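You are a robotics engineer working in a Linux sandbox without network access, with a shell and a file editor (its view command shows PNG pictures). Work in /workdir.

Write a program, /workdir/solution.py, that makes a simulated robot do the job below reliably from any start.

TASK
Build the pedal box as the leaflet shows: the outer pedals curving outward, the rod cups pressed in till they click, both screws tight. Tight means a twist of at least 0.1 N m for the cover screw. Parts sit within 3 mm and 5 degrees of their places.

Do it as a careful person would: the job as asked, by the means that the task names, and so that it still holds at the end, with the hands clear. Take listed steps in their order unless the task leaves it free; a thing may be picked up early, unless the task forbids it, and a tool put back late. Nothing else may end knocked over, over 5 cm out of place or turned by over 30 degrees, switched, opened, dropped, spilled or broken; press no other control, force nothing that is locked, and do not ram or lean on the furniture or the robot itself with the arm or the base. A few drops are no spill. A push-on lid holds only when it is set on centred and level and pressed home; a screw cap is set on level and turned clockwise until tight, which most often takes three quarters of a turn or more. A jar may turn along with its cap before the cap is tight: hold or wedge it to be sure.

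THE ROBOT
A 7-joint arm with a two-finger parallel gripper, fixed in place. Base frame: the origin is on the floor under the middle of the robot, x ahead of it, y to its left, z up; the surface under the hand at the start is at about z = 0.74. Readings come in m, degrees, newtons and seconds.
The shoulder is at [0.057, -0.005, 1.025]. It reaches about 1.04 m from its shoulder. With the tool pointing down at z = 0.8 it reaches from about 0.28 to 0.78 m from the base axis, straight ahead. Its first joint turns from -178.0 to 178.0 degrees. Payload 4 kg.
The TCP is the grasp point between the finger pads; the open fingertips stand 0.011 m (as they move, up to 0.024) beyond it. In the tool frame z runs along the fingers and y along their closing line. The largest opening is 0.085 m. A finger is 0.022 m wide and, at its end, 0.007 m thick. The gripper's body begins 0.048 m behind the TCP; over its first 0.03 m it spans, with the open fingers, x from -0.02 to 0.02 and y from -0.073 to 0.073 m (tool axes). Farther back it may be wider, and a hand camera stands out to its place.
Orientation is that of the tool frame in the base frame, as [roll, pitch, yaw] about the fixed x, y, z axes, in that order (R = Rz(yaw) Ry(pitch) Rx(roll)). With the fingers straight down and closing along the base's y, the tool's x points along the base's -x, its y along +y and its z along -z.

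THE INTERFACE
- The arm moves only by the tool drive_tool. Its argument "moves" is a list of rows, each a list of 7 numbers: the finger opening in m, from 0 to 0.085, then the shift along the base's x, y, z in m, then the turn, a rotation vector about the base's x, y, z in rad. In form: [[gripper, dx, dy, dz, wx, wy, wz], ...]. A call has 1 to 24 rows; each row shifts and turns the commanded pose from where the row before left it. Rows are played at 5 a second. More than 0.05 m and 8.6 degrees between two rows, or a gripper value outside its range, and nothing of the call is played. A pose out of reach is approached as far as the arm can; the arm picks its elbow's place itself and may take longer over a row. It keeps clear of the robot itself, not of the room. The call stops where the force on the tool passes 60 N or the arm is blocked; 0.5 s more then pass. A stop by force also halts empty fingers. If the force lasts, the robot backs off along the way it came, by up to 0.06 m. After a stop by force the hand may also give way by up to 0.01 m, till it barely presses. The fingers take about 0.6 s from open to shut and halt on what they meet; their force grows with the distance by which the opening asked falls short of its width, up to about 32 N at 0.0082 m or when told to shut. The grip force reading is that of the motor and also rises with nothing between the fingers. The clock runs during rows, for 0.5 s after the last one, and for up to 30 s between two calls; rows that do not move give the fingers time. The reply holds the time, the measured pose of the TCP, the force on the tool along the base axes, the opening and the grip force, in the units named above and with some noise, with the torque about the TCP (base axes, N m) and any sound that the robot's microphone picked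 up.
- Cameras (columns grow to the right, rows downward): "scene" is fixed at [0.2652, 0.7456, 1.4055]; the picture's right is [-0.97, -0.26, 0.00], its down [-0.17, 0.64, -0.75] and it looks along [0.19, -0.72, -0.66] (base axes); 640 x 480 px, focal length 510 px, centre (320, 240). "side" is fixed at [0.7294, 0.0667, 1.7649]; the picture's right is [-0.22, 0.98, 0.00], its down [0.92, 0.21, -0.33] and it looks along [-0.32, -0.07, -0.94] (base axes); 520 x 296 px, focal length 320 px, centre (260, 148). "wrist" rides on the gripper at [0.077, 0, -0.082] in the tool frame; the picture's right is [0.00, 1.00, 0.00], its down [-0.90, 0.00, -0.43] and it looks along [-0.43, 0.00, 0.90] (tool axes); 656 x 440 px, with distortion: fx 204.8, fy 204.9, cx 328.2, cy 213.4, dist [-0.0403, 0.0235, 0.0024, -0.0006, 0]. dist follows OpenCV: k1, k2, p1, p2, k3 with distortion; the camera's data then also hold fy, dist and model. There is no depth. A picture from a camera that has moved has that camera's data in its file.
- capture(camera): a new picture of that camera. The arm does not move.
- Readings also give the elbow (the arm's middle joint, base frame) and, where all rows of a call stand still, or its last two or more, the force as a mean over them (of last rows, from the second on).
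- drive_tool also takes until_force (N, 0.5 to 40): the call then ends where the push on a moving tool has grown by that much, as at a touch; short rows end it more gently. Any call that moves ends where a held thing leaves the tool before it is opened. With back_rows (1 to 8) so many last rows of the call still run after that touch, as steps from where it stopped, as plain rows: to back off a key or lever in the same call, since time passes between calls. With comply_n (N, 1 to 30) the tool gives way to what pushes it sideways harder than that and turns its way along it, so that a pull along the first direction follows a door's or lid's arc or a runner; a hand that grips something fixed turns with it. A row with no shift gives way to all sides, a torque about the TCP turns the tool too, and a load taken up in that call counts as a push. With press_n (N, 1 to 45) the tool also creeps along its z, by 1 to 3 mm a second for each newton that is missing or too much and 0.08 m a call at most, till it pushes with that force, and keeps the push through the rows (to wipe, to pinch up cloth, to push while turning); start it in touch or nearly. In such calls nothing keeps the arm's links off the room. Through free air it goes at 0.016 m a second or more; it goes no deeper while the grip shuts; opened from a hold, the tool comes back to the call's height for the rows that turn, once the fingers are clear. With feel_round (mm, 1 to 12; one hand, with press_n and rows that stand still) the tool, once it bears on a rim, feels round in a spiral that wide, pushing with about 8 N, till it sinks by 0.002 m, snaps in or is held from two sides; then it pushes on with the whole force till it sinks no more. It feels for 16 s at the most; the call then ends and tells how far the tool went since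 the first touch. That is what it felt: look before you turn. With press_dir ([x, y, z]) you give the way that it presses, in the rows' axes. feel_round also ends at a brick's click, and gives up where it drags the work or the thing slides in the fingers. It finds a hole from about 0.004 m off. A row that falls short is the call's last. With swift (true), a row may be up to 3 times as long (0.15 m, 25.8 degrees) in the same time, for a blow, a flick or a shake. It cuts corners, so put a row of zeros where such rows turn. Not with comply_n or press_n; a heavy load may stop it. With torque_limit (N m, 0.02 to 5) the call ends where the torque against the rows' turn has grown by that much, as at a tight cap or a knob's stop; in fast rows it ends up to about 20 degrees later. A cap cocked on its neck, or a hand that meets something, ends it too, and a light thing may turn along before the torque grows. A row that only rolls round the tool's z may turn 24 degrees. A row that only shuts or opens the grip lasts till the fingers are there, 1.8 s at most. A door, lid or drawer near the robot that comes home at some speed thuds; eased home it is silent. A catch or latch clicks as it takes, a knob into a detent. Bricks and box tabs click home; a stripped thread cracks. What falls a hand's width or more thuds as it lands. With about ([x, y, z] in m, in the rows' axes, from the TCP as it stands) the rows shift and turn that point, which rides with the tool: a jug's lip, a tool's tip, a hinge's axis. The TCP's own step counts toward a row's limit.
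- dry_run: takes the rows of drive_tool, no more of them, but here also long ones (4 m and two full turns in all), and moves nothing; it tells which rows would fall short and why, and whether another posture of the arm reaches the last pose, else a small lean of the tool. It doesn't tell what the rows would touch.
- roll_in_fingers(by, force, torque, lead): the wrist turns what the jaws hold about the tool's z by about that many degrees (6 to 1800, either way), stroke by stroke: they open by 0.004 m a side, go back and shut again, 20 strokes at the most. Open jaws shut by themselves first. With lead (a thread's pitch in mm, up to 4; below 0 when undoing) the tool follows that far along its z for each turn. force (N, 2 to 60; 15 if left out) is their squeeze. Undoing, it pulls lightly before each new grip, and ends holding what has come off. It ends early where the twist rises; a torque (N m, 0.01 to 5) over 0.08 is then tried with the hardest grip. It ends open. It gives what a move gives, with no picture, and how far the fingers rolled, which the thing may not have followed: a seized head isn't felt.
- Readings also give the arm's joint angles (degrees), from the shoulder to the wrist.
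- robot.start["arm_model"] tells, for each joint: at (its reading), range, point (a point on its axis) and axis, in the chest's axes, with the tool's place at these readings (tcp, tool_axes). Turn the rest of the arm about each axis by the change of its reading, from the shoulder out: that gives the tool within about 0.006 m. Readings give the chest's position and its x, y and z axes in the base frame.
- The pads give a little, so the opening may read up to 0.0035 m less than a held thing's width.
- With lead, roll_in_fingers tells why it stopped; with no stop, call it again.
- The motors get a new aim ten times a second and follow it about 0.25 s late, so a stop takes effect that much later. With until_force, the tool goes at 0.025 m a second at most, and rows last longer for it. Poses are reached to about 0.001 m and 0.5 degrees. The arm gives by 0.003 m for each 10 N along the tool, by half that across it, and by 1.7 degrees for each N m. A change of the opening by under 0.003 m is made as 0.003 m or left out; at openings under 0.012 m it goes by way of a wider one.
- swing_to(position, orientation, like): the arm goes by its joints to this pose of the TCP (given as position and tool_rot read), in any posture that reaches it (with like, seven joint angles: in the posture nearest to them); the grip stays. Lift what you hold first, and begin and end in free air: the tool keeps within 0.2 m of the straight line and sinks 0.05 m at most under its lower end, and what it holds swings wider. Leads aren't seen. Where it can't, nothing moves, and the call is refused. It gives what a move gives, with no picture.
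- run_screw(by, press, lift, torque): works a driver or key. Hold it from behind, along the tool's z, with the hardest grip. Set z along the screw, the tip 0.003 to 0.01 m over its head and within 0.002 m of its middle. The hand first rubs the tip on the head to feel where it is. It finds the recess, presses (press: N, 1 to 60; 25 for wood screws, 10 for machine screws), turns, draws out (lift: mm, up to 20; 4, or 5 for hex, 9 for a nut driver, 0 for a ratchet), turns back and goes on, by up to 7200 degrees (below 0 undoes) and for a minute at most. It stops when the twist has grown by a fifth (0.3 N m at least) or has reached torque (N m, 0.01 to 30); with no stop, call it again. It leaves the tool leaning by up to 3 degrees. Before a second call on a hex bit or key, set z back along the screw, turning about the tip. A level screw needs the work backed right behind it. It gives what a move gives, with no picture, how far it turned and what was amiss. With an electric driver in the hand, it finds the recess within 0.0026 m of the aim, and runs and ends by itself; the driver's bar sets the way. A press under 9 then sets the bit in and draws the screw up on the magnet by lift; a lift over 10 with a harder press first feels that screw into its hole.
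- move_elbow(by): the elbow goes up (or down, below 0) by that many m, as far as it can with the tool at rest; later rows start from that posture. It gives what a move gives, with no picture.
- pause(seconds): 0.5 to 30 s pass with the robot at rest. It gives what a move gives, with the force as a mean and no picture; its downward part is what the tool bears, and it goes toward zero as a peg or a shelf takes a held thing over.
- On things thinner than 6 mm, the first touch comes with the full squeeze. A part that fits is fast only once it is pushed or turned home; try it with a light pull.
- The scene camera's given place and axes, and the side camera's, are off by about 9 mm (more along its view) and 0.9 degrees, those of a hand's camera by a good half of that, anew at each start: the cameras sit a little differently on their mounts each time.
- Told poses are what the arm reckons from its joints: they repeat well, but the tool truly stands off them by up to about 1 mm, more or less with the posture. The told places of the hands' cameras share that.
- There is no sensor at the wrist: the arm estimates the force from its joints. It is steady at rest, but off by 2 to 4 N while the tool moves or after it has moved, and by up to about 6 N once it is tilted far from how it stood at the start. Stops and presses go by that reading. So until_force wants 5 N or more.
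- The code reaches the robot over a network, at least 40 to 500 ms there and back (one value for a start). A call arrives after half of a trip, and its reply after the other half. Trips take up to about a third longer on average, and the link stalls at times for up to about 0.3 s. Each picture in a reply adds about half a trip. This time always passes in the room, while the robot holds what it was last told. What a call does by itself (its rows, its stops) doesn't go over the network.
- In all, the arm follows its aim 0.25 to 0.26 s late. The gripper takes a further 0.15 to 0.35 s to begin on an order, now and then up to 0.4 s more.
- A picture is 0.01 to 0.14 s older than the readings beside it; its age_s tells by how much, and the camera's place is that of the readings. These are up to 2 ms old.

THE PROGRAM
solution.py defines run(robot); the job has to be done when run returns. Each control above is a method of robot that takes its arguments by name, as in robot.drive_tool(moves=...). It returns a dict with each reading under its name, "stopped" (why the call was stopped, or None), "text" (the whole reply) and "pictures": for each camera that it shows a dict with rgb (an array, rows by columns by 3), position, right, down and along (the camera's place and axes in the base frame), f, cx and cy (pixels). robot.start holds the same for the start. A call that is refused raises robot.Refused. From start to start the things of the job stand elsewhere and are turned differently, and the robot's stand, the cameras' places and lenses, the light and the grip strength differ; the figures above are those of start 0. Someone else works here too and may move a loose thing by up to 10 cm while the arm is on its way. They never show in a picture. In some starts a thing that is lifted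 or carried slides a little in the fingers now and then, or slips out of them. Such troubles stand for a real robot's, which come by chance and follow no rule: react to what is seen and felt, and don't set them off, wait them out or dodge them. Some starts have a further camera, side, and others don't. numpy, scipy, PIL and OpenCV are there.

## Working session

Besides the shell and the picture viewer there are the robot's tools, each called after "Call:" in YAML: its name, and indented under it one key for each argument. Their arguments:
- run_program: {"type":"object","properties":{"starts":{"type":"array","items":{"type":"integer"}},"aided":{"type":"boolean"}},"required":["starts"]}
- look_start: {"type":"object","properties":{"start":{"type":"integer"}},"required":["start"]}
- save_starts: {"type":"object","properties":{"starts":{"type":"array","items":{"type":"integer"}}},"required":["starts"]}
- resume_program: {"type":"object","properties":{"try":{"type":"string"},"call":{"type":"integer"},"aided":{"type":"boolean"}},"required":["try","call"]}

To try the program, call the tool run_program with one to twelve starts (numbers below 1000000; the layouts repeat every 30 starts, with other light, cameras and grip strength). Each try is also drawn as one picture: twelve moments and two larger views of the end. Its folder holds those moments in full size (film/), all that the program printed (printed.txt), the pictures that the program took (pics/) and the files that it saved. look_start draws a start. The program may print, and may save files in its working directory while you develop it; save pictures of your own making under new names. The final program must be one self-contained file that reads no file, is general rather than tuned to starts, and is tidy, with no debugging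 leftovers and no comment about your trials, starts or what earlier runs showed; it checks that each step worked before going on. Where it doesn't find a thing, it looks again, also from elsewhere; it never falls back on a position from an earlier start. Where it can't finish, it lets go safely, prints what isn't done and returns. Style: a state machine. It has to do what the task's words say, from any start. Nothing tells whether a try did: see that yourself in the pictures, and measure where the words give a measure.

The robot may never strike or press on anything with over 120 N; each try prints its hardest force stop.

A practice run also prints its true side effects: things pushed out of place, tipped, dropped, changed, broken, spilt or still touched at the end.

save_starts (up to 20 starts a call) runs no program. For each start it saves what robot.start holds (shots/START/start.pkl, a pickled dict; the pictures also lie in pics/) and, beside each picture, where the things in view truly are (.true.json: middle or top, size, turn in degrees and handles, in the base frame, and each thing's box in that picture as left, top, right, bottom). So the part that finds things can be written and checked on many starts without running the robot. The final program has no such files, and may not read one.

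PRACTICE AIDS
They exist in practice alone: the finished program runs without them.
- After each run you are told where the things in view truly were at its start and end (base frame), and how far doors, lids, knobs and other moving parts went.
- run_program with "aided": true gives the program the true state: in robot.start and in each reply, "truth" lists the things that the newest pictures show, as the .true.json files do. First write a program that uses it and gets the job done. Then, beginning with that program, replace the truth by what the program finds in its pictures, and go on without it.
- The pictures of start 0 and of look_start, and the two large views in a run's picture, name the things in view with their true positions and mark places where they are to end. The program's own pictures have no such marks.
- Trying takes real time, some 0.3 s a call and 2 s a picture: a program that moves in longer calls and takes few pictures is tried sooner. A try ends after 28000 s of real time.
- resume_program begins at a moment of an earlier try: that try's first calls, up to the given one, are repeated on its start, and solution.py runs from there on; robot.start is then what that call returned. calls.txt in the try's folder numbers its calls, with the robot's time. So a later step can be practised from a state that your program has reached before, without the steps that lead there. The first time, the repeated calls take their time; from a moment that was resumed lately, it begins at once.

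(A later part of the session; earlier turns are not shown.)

```bash
cd /workdir; wc -l dev/m*.py; ls runs | tail -12
```

```text
   158 dev/m0_base.py
   124 dev/m1_cam.py
   161 dev/m2_shapes.py
   133 dev/m3_fit.py
   241 dev/m4_map.py
   307 dev/m5_world.py
   298 dev/m6_plan.py
   107 dev/m7_arm.py
   413 dev/m8_hand.py
   198 dev/m9_job.py
    39 dev/meas.py
    21 dev/mk.py
     6 dev/mkcal.py
    17 dev/mktum.py
    18 dev/mont.py
  2241 total
037_start146
037_start147
037_start148
037_start149
037_start150
037_start151
038_start152
038_start153
038_start154
038_start155
038_start156
038_start157
```

```bash
cd /workdir/dev; cat m5_world.py
```

```text
# ---------------------------------------------------------------- the things and where they are

class Kind:
    """A sort of thing. The pads close along `across`, or across the z axis of a round thing, on two of its `contacts`,
    and then read within `reading`; in its seat they stay over its `floor` (all in mm). It lies on a table at `rest`."""

    def __init__(self, name, shape, family, width=0, reading=(0, 0), contacts=(), floor=-999, across=None,
                 rest=np.eye(4), leans=(0,), rolls=(0,)):
        self.name, self.shape, self.family = name, shape, family
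        self.width, self.reading, self.contacts, self.floor = (np.array(v) / 1000 for v in (width, reading, contacts, floor))
        self.across, self.rest, self.leans, self.rolls = across, rest, leans, rolls
        self.round = across is None


def on_axis(*heights):
    return [(0, 0, z) for z in heights]


LEANS = (0, -10, 10, -20, 20, -35, 35, -45, 45, -55)
ROLLS = (0, -6, 6, -12, 12, -17, 17)
BOX = Kind("box", box_shape(), "green", across=X)
BLOCK = Kind("parts block", Shape(block((-105, 105), (-18, 18), (0.5, 22), "wood")), "warm", across=Y)
COVER = Kind("cover", cover_shape(), "warm", 29, (25, 32), [(-6, 0, 36), (6, 0, 36)], 28, Y)
PEDALS = [Kind(name, pedal_shape(bend), "warm", 18, (15, 20.5), [(0, y, 8) for y in (-45, -33)], 2.5, X, rolls=ROLLS[:5])
          for name, bend in (("soft pedal", -1), ("middle pedal", 0), ("sustain pedal", 1))]
DRIVER = Kind("screwdriver", driver_shape(), "green", 34, (28, 37), on_axis(148, 160),
              rest=axis_pose((0, 0, 0.0066), 0, 3.2), leans=(-56, -52, -46, -25, 0, 20), rolls=(0, -10, 10, -18, 18, -26, 26))
FELT = Kind("felt", Shape(lathe(((0, 11), (18, 11)), "red")), "red", 22, (13, 23.5), on_axis(14, 16), 10.5,
            rest=axis_pose((0, 0, 0), 0, 90), leans=LEANS)
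CUP = Kind("rod cup", cup_shape(), "black", 18, (9, 20), on_axis(1.5, 4, 6.5, 9, 11.5, 14), 1.0,
           rest=axis_pose((0, 0, 0.009), 0, 0), leans=LEANS, rolls=ROLLS)
SCREW = Kind("screw", screw_shape(), "steel", 10.5, (8, 12), on_axis(1.2, 1.4), -9,
             rest=axis_pose((0, 0, 0.0052), 0, 8), leans=LEANS, rolls=ROLLS[:3])
LARGE = [BOX, COVER, BLOCK, DRIVER, *PEDALS]
PARTS = [FELT, CUP, SCREW, COVER, *PEDALS]
COUNTS = {**dict.fromkeys(LARGE, 1), FELT: 3, CUP: 3, SCREW: 2}
LEAST_SCORE = 0.33
FELT_LYING, FELT_FLIPPED = axis_pose((0, 0, 0.011), 0, 0), pose((0, 0, 0.018), rot(X, 180))
# The pitches at which small things come to rest, and the range of heights of their middles.
LOOSE_POSES = {FELT: ((90, 0), (0.007, 0.013)), CUP: (range(-90, 91, 30), (0.007, 0.026)), SCREW: ((8, -90), (0.003, 0.013))}
PERCHED_POSES = {FELT: LOOSE_POSES[CUP], CUP: LOOSE_POSES[CUP], SCREW: ((8,), (0.003, 0.005))}

FELT_SEATS = [pose((x / 1000, -0.025, 0.010)) for x in LANES]
PEDAL_SEATS = [pose((x / 1000, 0.0175, 0.028)) for x in LANES]
CUP_SEAT = pose((0, 0.0587, 0.0148))
COVER_SEAT = pose((0, 0, 0.056))
SCREW_SEATS = [pose((x, 0, 0.015)) for x in (-0.116, 0.116)]


class Thing:
    """One thing. Once it is built in, it rides on its `base` at the `seat`. One that has fallen onto other things
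    has the height of its `perch` over the table."""

    def __init__(self, kind, T, perch=0):
        self.kind, self.shape, self.perch = kind, kind.shape, perch
        self.base, self.seat, self.own = None, None, T
        self.run_down = self.tight = False

    @property
    def T(self):
        return self.base.T @ self.own if self.base else self.own

    @T.setter
    def T(self, T):
        self.own = inv(self.base.T) @ T if self.base else T

    @property
    def middle(self):
        return apply(self.T, self.shape.middle)

    @property
    def slack(self):
        return TUMBLED if self.perch else FLAT

    def build_in(self, base, seat, T):
        self.base, self.seat, self.perch = base, seat, 0
        self.T = T


class World:
    """What is on the bench."""

    def __init__(self):
        self.things, self.doubted, self.grasps, self.homes = [], [], [], {}
        self.clutter, self.beyond = np.zeros((1, 1), np.float32), None

    def all(self, *kinds):
        return [thing for thing in self.things if thing.kind in kinds]

    def one(self, kind):
        if not self.all(kind):
            raise Trouble(f"the {kind.name} is not to be seen")
        return self.all(kind)[0]

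    def loose(self, *kinds):
        return [thing for thing in self.all(*kinds) if not thing.base]

    def seated(self, base, seat):
        return next((thing for thing in self.things if thing.base is base and thing.seat is seat), None)

    def missing(self):
        return [kind.name for kind in COUNTS if self.wanted(kind)]

    def scene(self, *without, near=None):
        return [(thing.shape, thing.T) for thing in self.things if thing not in without
                and (near is None or np.linalg.norm(thing.middle - near.middle) < thing.shape.radius + near.shape.radius + 0.06)]

    def footprint(self, margin, *without):
        return cv2.dilate(relief(self.scene(*without), CELL), disc(margin)) > 0

    def within(self, cells, *kinds):
        """The loose things of some kinds that reach into a set of cells."""
        return [thing for thing in self.loose(*kinds) if relief([(thing.shape, thing.T)], CELL)[cells].any()]

    def around(self, thing, margin, *kinds):
        """The other loose things of some kinds that come within so many cells of a thing."""
        cells = cv2.dilate(relief([(thing.shape, thing.T)], CELL), disc(margin)) > 0
        return [other for other in self.within(cells, *kinds) if other is not thing]

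    def riders(self, thing, *without):
        """What is built into a thing, or into those."""
        direct = [other for other in self.things if other.base is thing and other not in without]
        return direct + [rider for other in direct for rider in self.riders(other, *without)]

    def doubt(self, thing):
        """Count a part as loose again. It goes back to its seat if the next survey finds it nowhere else."""
        self.doubted.append((thing, thing.base, thing.seat, thing.own))
        thing.build_in(None, None, thing.T)
        thing.perch, thing.run_down = thing.T[2, 3] - TABLE, False

    def match(self, thing, views, T, slack=FLAT, without=(), reaches=(6, 3, 2)):
        """The pose near T at which a thing and its riders fit the views, and how well."""
        riders = self.riders(thing, *without)
        return fit(views, thing.shape, T, slack, self.scene(thing, *riders, *without, near=Thing(thing.kind, T)),
                   thing.base.T[:3, :3] if thing.base else np.eye(3), reaches,
                   [(rider.shape, inv(thing.T) @ rider.T) for rider in riders if rider.kind in LARGE])

    def refit(self, thing, views, slack=FLAT, least=0.4, without=()):
        """Correct a thing's pose by the views, if they show it there."""
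        T, support = self.match(thing, views, thing.T, slack, without)
        if (support or 0) < least - 0.12 * (thing.kind in (BOX, BLOCK)):
            return False
        thing.T = T
        return True

    def find_large(self, views, least):
        """Keep the large things that are where they were, and search for the others."""
        survey = Survey(views)
        for thing in self.loose(*LARGE):
            if not self.refit(thing, nearest(views, thing.T, 8), thing.slack, least + 0.04):
                if thing.kind is BOX:
                    self.follow_box(survey)
                else:
                    self.things.remove(thing)
        for kinds in ([BOX], [COVER], [BLOCK], [DRIVER], PEDALS):
            self.admit([pair for kind in kinds if self.wanted(kind) for pair in self.search(survey, Thing(kind, np.eye(4)))],
                       least - 0.15 * (kinds[0] in (BOX, BLOCK)))

    def search(self, survey, thing, anchor=None):
        """Pairs of a support and a Thing, for the places where a large thing, or its rider `anchor`, may be."""
        anchor, found = anchor or thing, []
        offset = inv(thing.T) @ anchor.T
        taken = self.footprint(2, thing, *self.riders(thing))
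        for T in survey.flat_guesses(anchor.shape, thing.kind.rest @ offset, anchor.kind.family, taken, 5):
            T, support = self.match(thing, nearest(survey.views, T, 8), T @ inv(offset), reaches=(8, 4, 2))
            found.append((support or 0, Thing(thing.kind, T)))
        return found

    def find_tumbled(self, views, kinds):
        """Search for the large things of some kinds that have fallen onto or against other things."""
        found = []
        for kind in filter(self.wanted, kinds):
            for T in tumbled_guesses(views, self.scene(), kind):
                for reaches in ((8, 5, 3), (5, 3, 2)):
                    T, support = self.match(Thing(kind, T), nearest(views, T, 8), T, TUMBLED, reaches=reaches)
                found.append((support or 0, Thing(kind, T, max(T[2, 3] - TABLE, 1e-4))))
        self.admit(found, 0.58)

    def follow_box(self, survey):
        """Find the box again, with all that is built into it."""
        box = self.one(BOX)
        found = [pair for anchor in (box, *self.riders(box)) if anchor.kind in LARGE for pair in self.search(survey, box, anchor)]
        if found:
            box.T = max(found, key=lambda pair: pair[0])[1].T

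    def explain(self, survey, kind, place, *hints, without=(), perch=0):
        """The Thing of a small kind that best explains what is seen near a place, with a score for it."""
        pitches, heights = (PERCHED_POSES if perch else LOOSE_POSES)[kind]
        guesses, fill = survey.round_guesses(kind.shape, kind.family, place, pitches, np.add(heights, perch))
        views, tumbles = nearest(survey.views, guesses[0], 6), len(pitches) > 2
        others, found = self.scene(*without, near=Thing(kind, guesses[0])), [(0, guesses[0])]
        for T in [*hints, *guesses[:5 if kind is SCREW else 9]] if fill > 0.3 else ():
            start, slack = (T, TUMBLED) if tumbles else (resting(kind, T, perch), FLAT)
            T, support = fit(views, kind.shape, start, slack, others, reaches=(3, 2, 2))
            found.append(((support or 0) * fill * (1.3 if kind is FELT and abs(T[2, 2]) > 0.9 else 1), T))
        score, T = max(found, key=lambda pair: pair[0])
        if kind is FELT and T[2, 2] < 0:
            T = T @ FELT_FLIPPED
        for pitch in (0, -90, 90) if tumbles and score else ():
            R = axis_pose((0, 0, 0), heading(T[:3, 2]), pitch)[:3, :3]
            rest = resting(kind, pose(apply(T, kind.shape.middle) - R @ kind.shape.middle, R), perch)
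            if np.linalg.norm((rest - T) @ [*kind.shape.middle, 1]) < 0.003 and rest[:3, 2] @ T[:3, 2] > 0.98:
                T = fit(views, kind.shape, rest, FLAT, others, reaches=(3, 2))[0]
        return score * (1.22 if perch else 1), Thing(kind, T, perch)

    def confirm(self, thing, views):
        """Correct a loose thing's pose by close views; tells whether it is there."""
        if thing.kind in LARGE:
            return self.refit(thing, views, thing.slack)
        if thing.perch:
            survey = Rummage(views, self.scene(thing, near=thing), thing.kind.family)
        else:
            survey = Survey(views, self.scene(thing, *self.loose(*PEDALS), near=thing))
        score, found = self.explain(survey, thing.kind, thing.middle[:2], thing.T, without=[thing], perch=thing.perch)
        if score > LEAST_SCORE:
            thing.T = found.T
        return score > LEAST_SCORE

    def toppled(self, screw, views):
        """Whether a screw that should be in its hole rather lies on the cover."""
        survey, perch = Rummage(views, self.scene(screw, near=screw), SCREW.family), (screw.base.T @ screw.seat)[2, 3] - TABLE
        return self.explain(survey, SCREW, screw.middle[:2], without=[screw], perch=perch)[0] > LEAST_SCORE

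    def wanted(self, kind):
        return COUNTS[kind] - len(self.all(kind))

    def admit(self, found, least=LEAST_SCORE):
        """Add the best of some pairs of a score and a Thing."""
        for score, thing in sorted(found, key=lambda pair: -pair[0]):
            if DEBUG is not None: DEBUG.append((thing.kind.name, score, thing.middle))
            alike, apart = (PEDALS, 0.014 if thing.perch else 0.03) if thing.kind in PEDALS else ([thing.kind], 0.012)
            if score > least and self.wanted(thing.kind) and all(
                    np.linalg.norm(thing.middle - other.middle) > apart for other in self.all(*alike)):
                self.things.append(thing)

    def find_small(self, survey, kind, taken):
        """Search the table for the loose things of a small kind."""
        if self.wanted(kind):
            fields = [survey.layer(k, kind.family) * ~(taken | self.beyond) for k in ((0,) if kind is SCREW else (1, 2))]
            self.admit([self.explain(survey, kind, place) for place in spots(fields, self.wanted(kind) + 5)])

    def find_perched(self, views, kind):
        """Search for things of a small kind that have fallen onto or into other things."""
        survey, radius = Rummage(views, self.scene(), kind.family), kind.width / 2.2
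        perches = cv2.dilate(relief(self.scene(), CELL), disc(round(radius / CELL / 2)))
        field, near = np.zeros_like(perches), cv2.dilate(perches, disc(6)) > 0
        field[near] = survey.shares(bench_grid(CELL, TABLE + radius)[near] + np.outer(perches[near], Z), kind.family)[0]
        self.admit([self.explain(survey, kind, place, perch=perches[tuple(((place - CORNER) / CELL).round().astype(int))] + 1e-4)
                    for place in spots([field], self.wanted(kind) + 3)])

    def take_stock(self, views):
        """Find all that is loose anew, and the clutter."""
        if not views[0].camera.tuned:
            tune_camera(views)
        self.things = [thing for thing in self.things if thing.base or thing.kind in LARGE]
        self.find_large(views, 0.5)
        for kinds in ([COVER], [DRIVER], PEDALS):
            self.find_tumbled(views, kinds)
        survey = Survey(views, self.scene(*self.loose(*PEDALS)))
        self.beyond = survey.beyond()
        for kind in (FELT, CUP):
            self.find_small(survey, kind, self.footprint(1, *self.all(*PEDALS)))
        survey = Survey(views, self.scene())
        cluttered = survey.clutter(self.footprint(2), self.beyond)
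        self.clutter = survey.heights(cluttered)
        self.find_small(survey, SCREW, self.footprint(2) | ndimage.binary_dilation(cluttered, disc(2)))
        for kind in (FELT, CUP, SCREW):
            if self.wanted(kind):
                self.find_perched(views, kind)
        while self.doubted:
            thing, base, seat, own = self.doubted.pop()
            if self.wanted(thing.kind):
                thing.build_in(base, seat, base.T @ own)
                self.things.append(thing)


DEBUG = None


def tune_camera(views):
    """Learn how the camera sees the table's colour, and how it sits on its mount: first roughly, so that the views
    agree best on where the brass and wood lie, then by the borders of the large parts."""
    camera, survey = views[0].camera, Survey(views)
    colours = np.concatenate([view.bench_colours() for view in views])
    camera.hue = densest(np.log(colours / colours[:, 1:2]), 0.02)
    points = bench_grid(CELL, TABLE + 0.01)
    points = points[cv2.dilate(survey.shares(points, "warm")[0], disc(6)) > 0.7][::3]

    def blur(shift):
        camera.correction = pose(shift)
        shares = survey.shares(points, "warm")[0]
        return -(shares ** 3).sum() / shares.sum()

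    blur(optimize.minimize(blur, np.zeros(3), method="Nelder-Mead",
                           options={"initial_simplex": 0.006 * np.eye(4)[:, 1:], "xatol": 0.0005, "fatol": 1}).x)
    for least in (0.25, 0.35, 0.45):
        rough = World()
        rough.find_large(views, least)
        calibrate(camera, views, [(thing.shape, thing.T) for thing in (rough.one(BOX), *rough.all(COVER, *PEDALS))])
    camera.tuned = True


def resting(kind, T, perch=0):
    """A round thing's pose, set down so that it just touches the table or its perch."""
    return shifted(T, (TABLE + perch - apply(T, kind.shape.corners)[:, 2].min()) * Z)
```

```bash
cd /workdir/dev; cat m4_map.py; cat sm.py
```

```text
# ---------------------------------------------------------------- finding things on the bench

FAMILY = {"black": "black", "grey": "black", "red": "red", "gold": "warm", "wood": "warm", "brown": "warm",
          "green": "green", "lime": "green"}
LAYERS = np.array([0.004, 0.014, 0.022, 0.055])
CELL, VOXEL = 0.002, 0.004
LEAFLET_WIDTH, LEAFLET_SLOPE, TALLEST, TALLEST_IN_FRONT = 0.42, 2.0, 0.27, 0.11
CORNER = np.array(BENCH)[:, 0]


def lattice(low, high):
    return np.stack(np.meshgrid(*(np.arange(a, b + 1e-6, CELL) for a, b in zip(low, high)), indexing="ij"), axis=-1)


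def some(points):
    return np.random.default_rng(0).permutation(points)[:150]


def gather(field, cells, offsets):
    """The mean of a field over the offsets from each cell."""
    pad = int(np.abs(offsets).max() / CELL) + 1
    padded = np.pad(field, pad)
    strides = np.array(padded.strides) // padded.itemsize
    return padded.ravel()[((cells + pad) @ strides)[:, None] + (offsets / CELL).round().astype(int) @ strides].mean(axis=1)


def halo(shape):
    """Some points inside a shape, and some just outside of it."""
    body = lattice(shape.corners.min(axis=0) - 0.005, shape.corners.max(axis=0) + 0.005).reshape(-1, 3)
    gap = np.min([(body @ solid.planes[:, :3].T + solid.planes[:, 3]).max(axis=1) for solid in shape.solids], axis=0)
    return some(body[gap < 0]), some(body[(gap > 0.001) & (gap < 0.004)])


def coloured(scene, hue):
    """The parts of pairs of shape and pose that show a hue; brass is told from wood here."""
    hues = {**FAMILY, "gold": "brass"}
    return [(Shape(*solids), T) for shape, T in scene
            if (solids := [solid for solid in shape.solids if hues.get(COLOURS[solid.colour]) == hue])]


def relief(scene, cell):
    """Heights over the table of pairs of shape and pose, on the grid of the bench."""
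    heights = np.zeros(bench_grid(cell, 0).shape[:2], np.float32)
    for corners in sorted((apply(T, solid.corners) for shape, T in scene for solid in shape.solids), key=lambda c: c[:, 2].max()):
        outline = ((corners[:, :2] - CORNER)[:, ::-1] / cell * 16).round().astype(np.int32)
        cv2.fillConvexPoly(heights, cv2.convexHull(outline), corners[:, 2].max() - TABLE, shift=4)
    return heights


def spots(fields, count):
    """Places of the clearest small blobs in some fields over the bench."""
    score = np.max([cv2.GaussianBlur(f, (0, 0), 2) - 1.3 * cv2.GaussianBlur(f, (0, 0), 8) for f in fields], axis=0)
    cells = np.argwhere((score == cv2.dilate(score, disc(6))) & (score > 0.12))
    return CORNER + CELL * cells[np.argsort(-score[tuple(cells.T)])[:count]]


class Survey:
    """Many views of the bench laid over each other, leaving out what the things in `known` cover."""

    def __init__(self, views, known=()):
        self.views, self.layers = views, {}
        covered = (sum((view.outline(*thing) for thing in known), np.zeros(view.size, np.uint8)) for view in views)
        self.free = [cv2.dilate(mask, disc(2)) == 0 for mask in covered]

    def worth(self, view, points):
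        """How much a view counts for each point."""
        rays = points - view.eye
        return (rays[..., 2] ** 2 / (rays ** 2).sum(axis=-1)).astype(np.float32)

    def shares(self, points, *families):
        """For each family of colours, the share of the views that see it at the points."""
        sums = 0
        for view, free in zip(self.views, self.free):
            pixels, worth = view.project(points), self.worth(view, points)
            sums = sums + np.array([sample(view.hues[name] * free, pixels) for name in ("lit", *families)]) * worth
        return sums[1:] / (sums[0] + 25)

    def layer(self, k, family):
        if k not in self.layers:
            families = list(self.views[0].hues)
            self.layers[k] = dict(zip(families, self.shares(bench_grid(CELL, TABLE + LAYERS[k]), *families)))
        return self.layers[k][family]

    def flat_guesses(self, shape, rest, anchor, taken, count):
        """Poses on the table at which a shape's patches of colour match best; `anchor` is one of their families."""
        corners = apply(rest, shape.corners)
        grid = lattice((*corners.min(axis=0)[:2] - 0.012, 0), (*corners.max(axis=0)[:2] + 0.012, 0))[:, :, 0]
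        depth, colour = (v.reshape(grid.shape[:2]) for v in trace([(shape, rest)], 50 * Z, unit(grid.reshape(-1, 3) - 50 * Z)))
        family = np.array([FAMILY.get(name, "") for name in COLOURS])[colour]
        layer = np.abs(np.maximum(50 - depth, 0)[..., None] - LAYERS).argmin(axis=-1)
        patches = []
        for k, name in itertools.product(range(len(LAYERS)), ("black", "warm", "green")):
            patch = (family == name) & (layer == k)
            inner = grid[ndimage.binary_erosion(patch)]
            outer = grid[ndimage.binary_dilation(patch, iterations=4) & ~ndimage.binary_dilation(family == name)]
            if min(len(inner), len(outer)) > 40:
                patches.append((self.layer(k, name), some(inner), some(outer)))
                if name == anchor:
                    pivot = inner[np.linalg.norm(inner - inner.mean(axis=0), axis=1).argmin()]
                    cells = np.argwhere((self.layer(k, name) * ~taken)[::2, ::2] > 0.5) * 2
        yaws = np.arange(0, 360, 3)
        scores = np.array([np.mean([gather(field, cells, (inner - pivot) @ R.T) - gather(field, cells, (outer - pivot) @ R.T)
                                    for field, inner, outer in patches], axis=0) for R in (rot(Z, yaw)[:2] for yaw in yaws)])
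        guesses = []
        while len(guesses) < count and scores.size and scores.max() > 0.15:
            i, j = np.unravel_index(scores.argmax(), scores.shape)
            guesses.append(flat_pose(*(CORNER + cells[j] * CELL), yaws[i]) @ pose(-pivot) @ rest)
            scores[:, np.linalg.norm(cells - cells[j], axis=1) * CELL < 0.045] = 0
        return guesses

    def round_guesses(self, shape, family, place, pitches, heights):
        """Poses near a place at which a round shape best fills the room that the views leave for it, and how well."""
        inner, outer = (points - shape.middle for points in halo(shape))
        room = lattice((*place - 0.03, TABLE + heights[0] - 0.015), (*place + 0.03, TABLE + heights[1] + 0.018))
        field = self.shares(room, family)[0].clip(0, 1) ** 3 * (room[..., 2] > TABLE)
        cells = np.argwhere((np.linalg.norm(room[..., :2] - place, axis=-1) < 0.012)
                            & (room[..., 2] > TABLE + heights[0]) & (room[..., 2] < TABLE + heights[1]))
        turns = [axis_pose((0, 0, 0), yaw, pitch)[:3, :3] for pitch in pitches for yaw in range(0, 360 if abs(pitch) < 90 else 1, 15)]
        scores = np.array([gather(field, cells, inner @ R.T) - gather(field, cells, outer @ R.T) for R in turns])
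        guesses = []
        for i in np.argsort(-scores.max(axis=1)):
            if all(T[:3, 2] @ turns[i][:, 2] < 0.75 for T in guesses):
                guesses.append(pose(room[tuple(cells[scores[i].argmax()])] - turns[i] @ shape.middle, turns[i]))
        return guesses, scores.max()

    @cached_property
    def bare(self):
        """The cells at which the table's top shows."""
        return ndimage.binary_opening((self.layer(0, "table") > 0.3) & (self.layer(0, "pale") < 0.7))

    def beyond(self):
        """The cells short of the table's near edge."""
        first = cv2.morphologyEx(self.bare.astype(np.uint8), cv2.MORPH_OPEN, disc(10)).argmax(axis=0)
        columns = np.arange(len(first))
        run, rise, column, row = cv2.fitLine(np.c_[columns, first].astype(np.float32), cv2.DIST_WELSCH, 2, 0.01, 0.001)[:, 0]
        return np.arange(len(self.bare))[:, None] < row + 3 + (columns - column) * rise / run

    def clutter(self, taken, beyond):
        """The cells at which something else stands besides what has the `taken` ones."""
        labels, _ = ndimage.label(~self.bare & ~beyond & ~taken)
        apart = ndimage.distance_transform_edt(~taken)
        clutter = np.zeros(taken.shape, np.uint8)
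        for k, window in enumerate(ndimage.find_objects(labels), 1):
            cells = np.argwhere((labels[window] == k) & (apart[window] > 6)) + (window[0].start, window[1].start)
            if len(cells) > 30 and (np.ptp(cells, axis=0).max() > 18 or cells[:, 1].min() == 0) and apart[tuple(cells.T)].max() > 16:
                cv2.fillConvexPoly(clutter, cv2.convexHull(cells[:, ::-1]), 1)
        return clutter > 0

    def heights(self, clutter):
        """Upper bounds for the clutter's heights: it ends below the lines of sight that pass on to bare table."""
        heights = np.zeros(clutter.shape, np.float32)
        cells, bare = np.argwhere(clutter), (~clutter).astype(np.uint8)
        for z in np.arange(0.016, TALLEST + 0.01, 0.012):
            heights[tuple(cells.T)] = z
            points, sights = np.c_[CORNER + cells * CELL, np.full(len(cells), TABLE + z)], 0
            for view, free in zip(self.views, self.free):
                if view.eye[2] > TABLE + z + 0.03:
                    landing = view.eye + (points - view.eye) * (view.eye[2] - TABLE) / (view.eye[2] - TABLE - z)
                    clear = sample(view.hues["table"] * free, view.project(points)) / 255
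                    sights += clear * sample(bare, (landing[:, 1::-1] - CORNER[::-1]) / CELL)
            cells = cells[sights + np.zeros(len(cells)) < 0.9]
        return self.trim(heights)

    def leaflet(self):
        """The pose of the leaflet's front edge, the longest straight border beyond which the table is covered."""
        cells, half = np.argwhere(self.bare[:-1] & ~self.bare[1:]), LEAFLET_WIDTH / 2
        edge = np.c_[np.zeros(60), np.linspace(0.006 - half, half - 0.006, 60), np.zeros(60)]
        ends = np.array([(0.008, side * (half + off), 0) for side in (-1, 1) for off in (0.008, 0.014, 0.02)])
        covered, yaws = (~self.bare).astype(np.float32), np.arange(-25, 25.1, 0.5)
        scores = np.array([sum(weight * gather(covered, cells, points @ rot(Z, yaw)[:2].T) for weight, points in (
            (1, edge + 0.006 * X), (-1, edge - 0.002 * X), (0.3, np.r_[edge[:3], edge[-3:]] + 0.008 * X), (-0.3, ends))) for yaw in yaws])
        i, j = np.unravel_index(scores.argmax(), scores.shape)
        return flat_pose(*(CORNER + cells[j] * CELL), yaws[i]) if scores.max() > 0.8 else None

    def trim(self, heights):
        """Cut the heights down to the leaflet, which leans back from its front edge, and in front of it."""
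        front, grid = self.leaflet(), bench_grid(CELL, TABLE)
        if front is None:
            return heights
        local = apply(inv(front), grid)
        behind, beside = local[..., 0], np.abs(local[..., 1]) - LEAFLET_WIDTH / 2
        wedge = (beside < 0.008) * np.clip(0.014 + LEAFLET_SLOPE * behind, 0.004, TALLEST)
        heights = np.where((behind > -0.003) & (beside < 0.012 + 1.15 * np.minimum(behind, 0.14)), wedge, heights)
        return np.where(grid[..., 0] < front[0, 3], np.minimum(heights, TALLEST_IN_FRONT), heights).astype(np.float32)


class Rummage(Survey):
    """A Survey for one family of colours that looks onto and into the things of a scene, where they have other colours."""

    def __init__(self, views, scene, family):
        super().__init__(views)
        families = np.array([FAMILY.get(name, name) for name in COLOURS])
        self.scene = scene
        self.family, self.alike = ("glint", families != "black") if family == "steel" else (family, families == family)

    def shares(self, points, *_):
        return super().shares(points, self.family)

    def worth(self, view, points):
        rays = (points - view.eye).reshape(-1, 3)
        depth, colour = trace(self.scene, view.eye, unit(rays))
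        telling = (depth > np.linalg.norm(rays, axis=1)) & ~self.alike[colour]
        return super().worth(view, points) * telling.reshape(points.shape[:-1])


def tumbled_guesses(views, scene, kind):
    """Poses at any slant, on or against other things, at which a large thing's colours best fill the room that
    the views leave for them. Each is the best of a swarm of poses that closes in, either way round."""
    room = np.stack([bench_grid(VOXEL, TABLE + z) for z in np.arange(0, 0.15, VOXEL)], axis=2)
    fields, halos, random = {}, {}, np.random.default_rng(0)
    for hue in ("black", "warm", "green", "brass"):
        for part, rest in coloured([(kind.shape, kind.rest)], hue):
            halos[hue] = [apply(rest, points[:60]) for points in halo(part)]
            alike = coloured(scene, hue)
            fields[hue] = Survey(views, () if hue == "brass" else alike).shares(room, hue)[0].clip(0, 1) ** 3
            fields[hue] *= room[..., 2] > TABLE + relief(alike, VOXEL)[..., None] - VOXEL
            anchor, body = fields[hue], halos[hue][0]
    middle = body.mean(axis=0)

    def cells(swarm, points):
        turns = Rotation.from_euler("xyz", swarm[:, 3:]).as_matrix()
        return (np.einsum("nij,kj->nki", turns, points - middle) + swarm[:, None, :3] - room[0, 0, 0]).T / VOXEL

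    def score(swarm):
        return sum(sign * ndimage.map_coordinates(fields[hue], cells(swarm, points), order=1).mean(axis=0)
                   for hue in fields for sign, points in zip((1, -1), halos[hue])) - (np.abs(swarm[:, 3:5]) > 1.1).any(axis=1)

    for _ in range(10):
        if anchor.max() < 0.4:
            return
        swarm = np.c_[random.choice(room[anchor >= 0.4], 6000), random.uniform(-1, 1, (6000, 3)) * (0.9, 0.9, math.pi)]
        swarm[:, :3] -= Rotation.from_euler("xyz", swarm[:, 3:]).apply(random.choice(body, 6000) - middle)
        for spread in np.geomspace(1, 0.1, 14):
            best = swarm[np.argsort(-score(swarm))[:60]]
            swarm = np.r_[best, best.repeat(12, axis=0) + spread * random.normal(size=(720, 6)) * np.repeat((0.008, 0.15), 3)]
        for yaw in (0, 180):
            yield pose(best[0, :3], Rotation.from_euler("xyz", best[0, 3:]).as_matrix() @ rot(Z, yaw)) @ pose(-middle) @ kind.rest
        anchor = anchor * (np.linalg.norm(room - best[0, :3], axis=-1) > 0.03)

"sm.py make RUNGLOBS | sm.py [prefix]: small things in odd places"
from lib import *
import re,lib
def make(d):
    R=os.path.basename(d); L=runlog(R); out=[]; seen={}
    for n in [int(x) for x in re.findall(r'\[(\d+) \d+s\] stock',open(d+'/trace.txt').read())][1:]:
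        j=job_at(R,n-1); V=views_of(L,j.arm.camera,n-62,n)[-17:]; w=j.world
        ts={(t['name'],tuple(np.round(t['centre'],3))):t for v in V[1:] for t in v.truth if KD.get(t['name']) in (FELT,CUP,SCREW)}
        odd=[t for t in ts.values() if t['centre'][2]>{FELT:.7525,CUP:.765,SCREW:.7465}[KD[t['name']]] and all(np.linalg.norm(o.middle-t['centre'])>.005 for o in w.things if o.base)]
        key=str(sorted((t['name'],np.round(t['centre'],2).tolist()) for t in odd)); seen[key]=seen.get(key,0)+1
        if not odd or seen[key]>2: continue
        pickle.dump((R,n,odd,[(L[v.n][2]['pictures']['wrist'],v.tool,v.opening) for v in V]),open(f'../tmp/sm_{R[:3]}_{R[9:]}_{n}.pkl','wb')); out.append(n)
    return R,out
def case(f):
    R,n,odd,vs=load(f); j=job_at(R,n-1); j.stuck=[]; return j,odd,[View(j.arm.camera,*v) for v in vs]
def one(f):
    j,odd,V=case(f); w=j.world; lib.DEBUG=[]; t0=time.time(); w.take_stock(V); o=os.path.basename(f)[3:-4]
    for t in odd:
        k=KD[t['name']]; th=min(w.all(k),key=lambda x:np.linalg.norm(x.middle-t['centre']),default=None); e=np.linalg.norm(th.middle-t['centre']) if th else 9
        sc=max([s for n,s,m in lib.DEBUG if n==k.name and np.linalg.norm(m-t['centre'])<.008]+[0])
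        o+=f" | {k.name} z{t['centre'][2]} t{t['tilt']} s{sc:.2f} "
        if e>.008: o+='MISS'; continue
        o+=f"e{e*1000:.0f} t{math.degrees(math.acos(th.T[2,2])):.0f} "
        if th.base: o+='seated'; continue
        p=Planner(w,j.arm,th); m=p.parking(); o+=f'park{m.taking:.0f}' if m else 'drag' if p.dragging() else 'STUCK'
    return o+f' {w.missing() or ""}'
if __name__=='__main__':
    if sys.argv[1:2]==['make']: pmap(make,[d for g in sys.argv[2:] for d in sorted(glob.glob('../runs/'+g)) if os.path.exists(d+'/trace.txt')])
    else: pmap(one,sorted(f for p in sys.argv[1:] or [''] for f in glob.glob('../tmp/sm_'+p+'*')))
```

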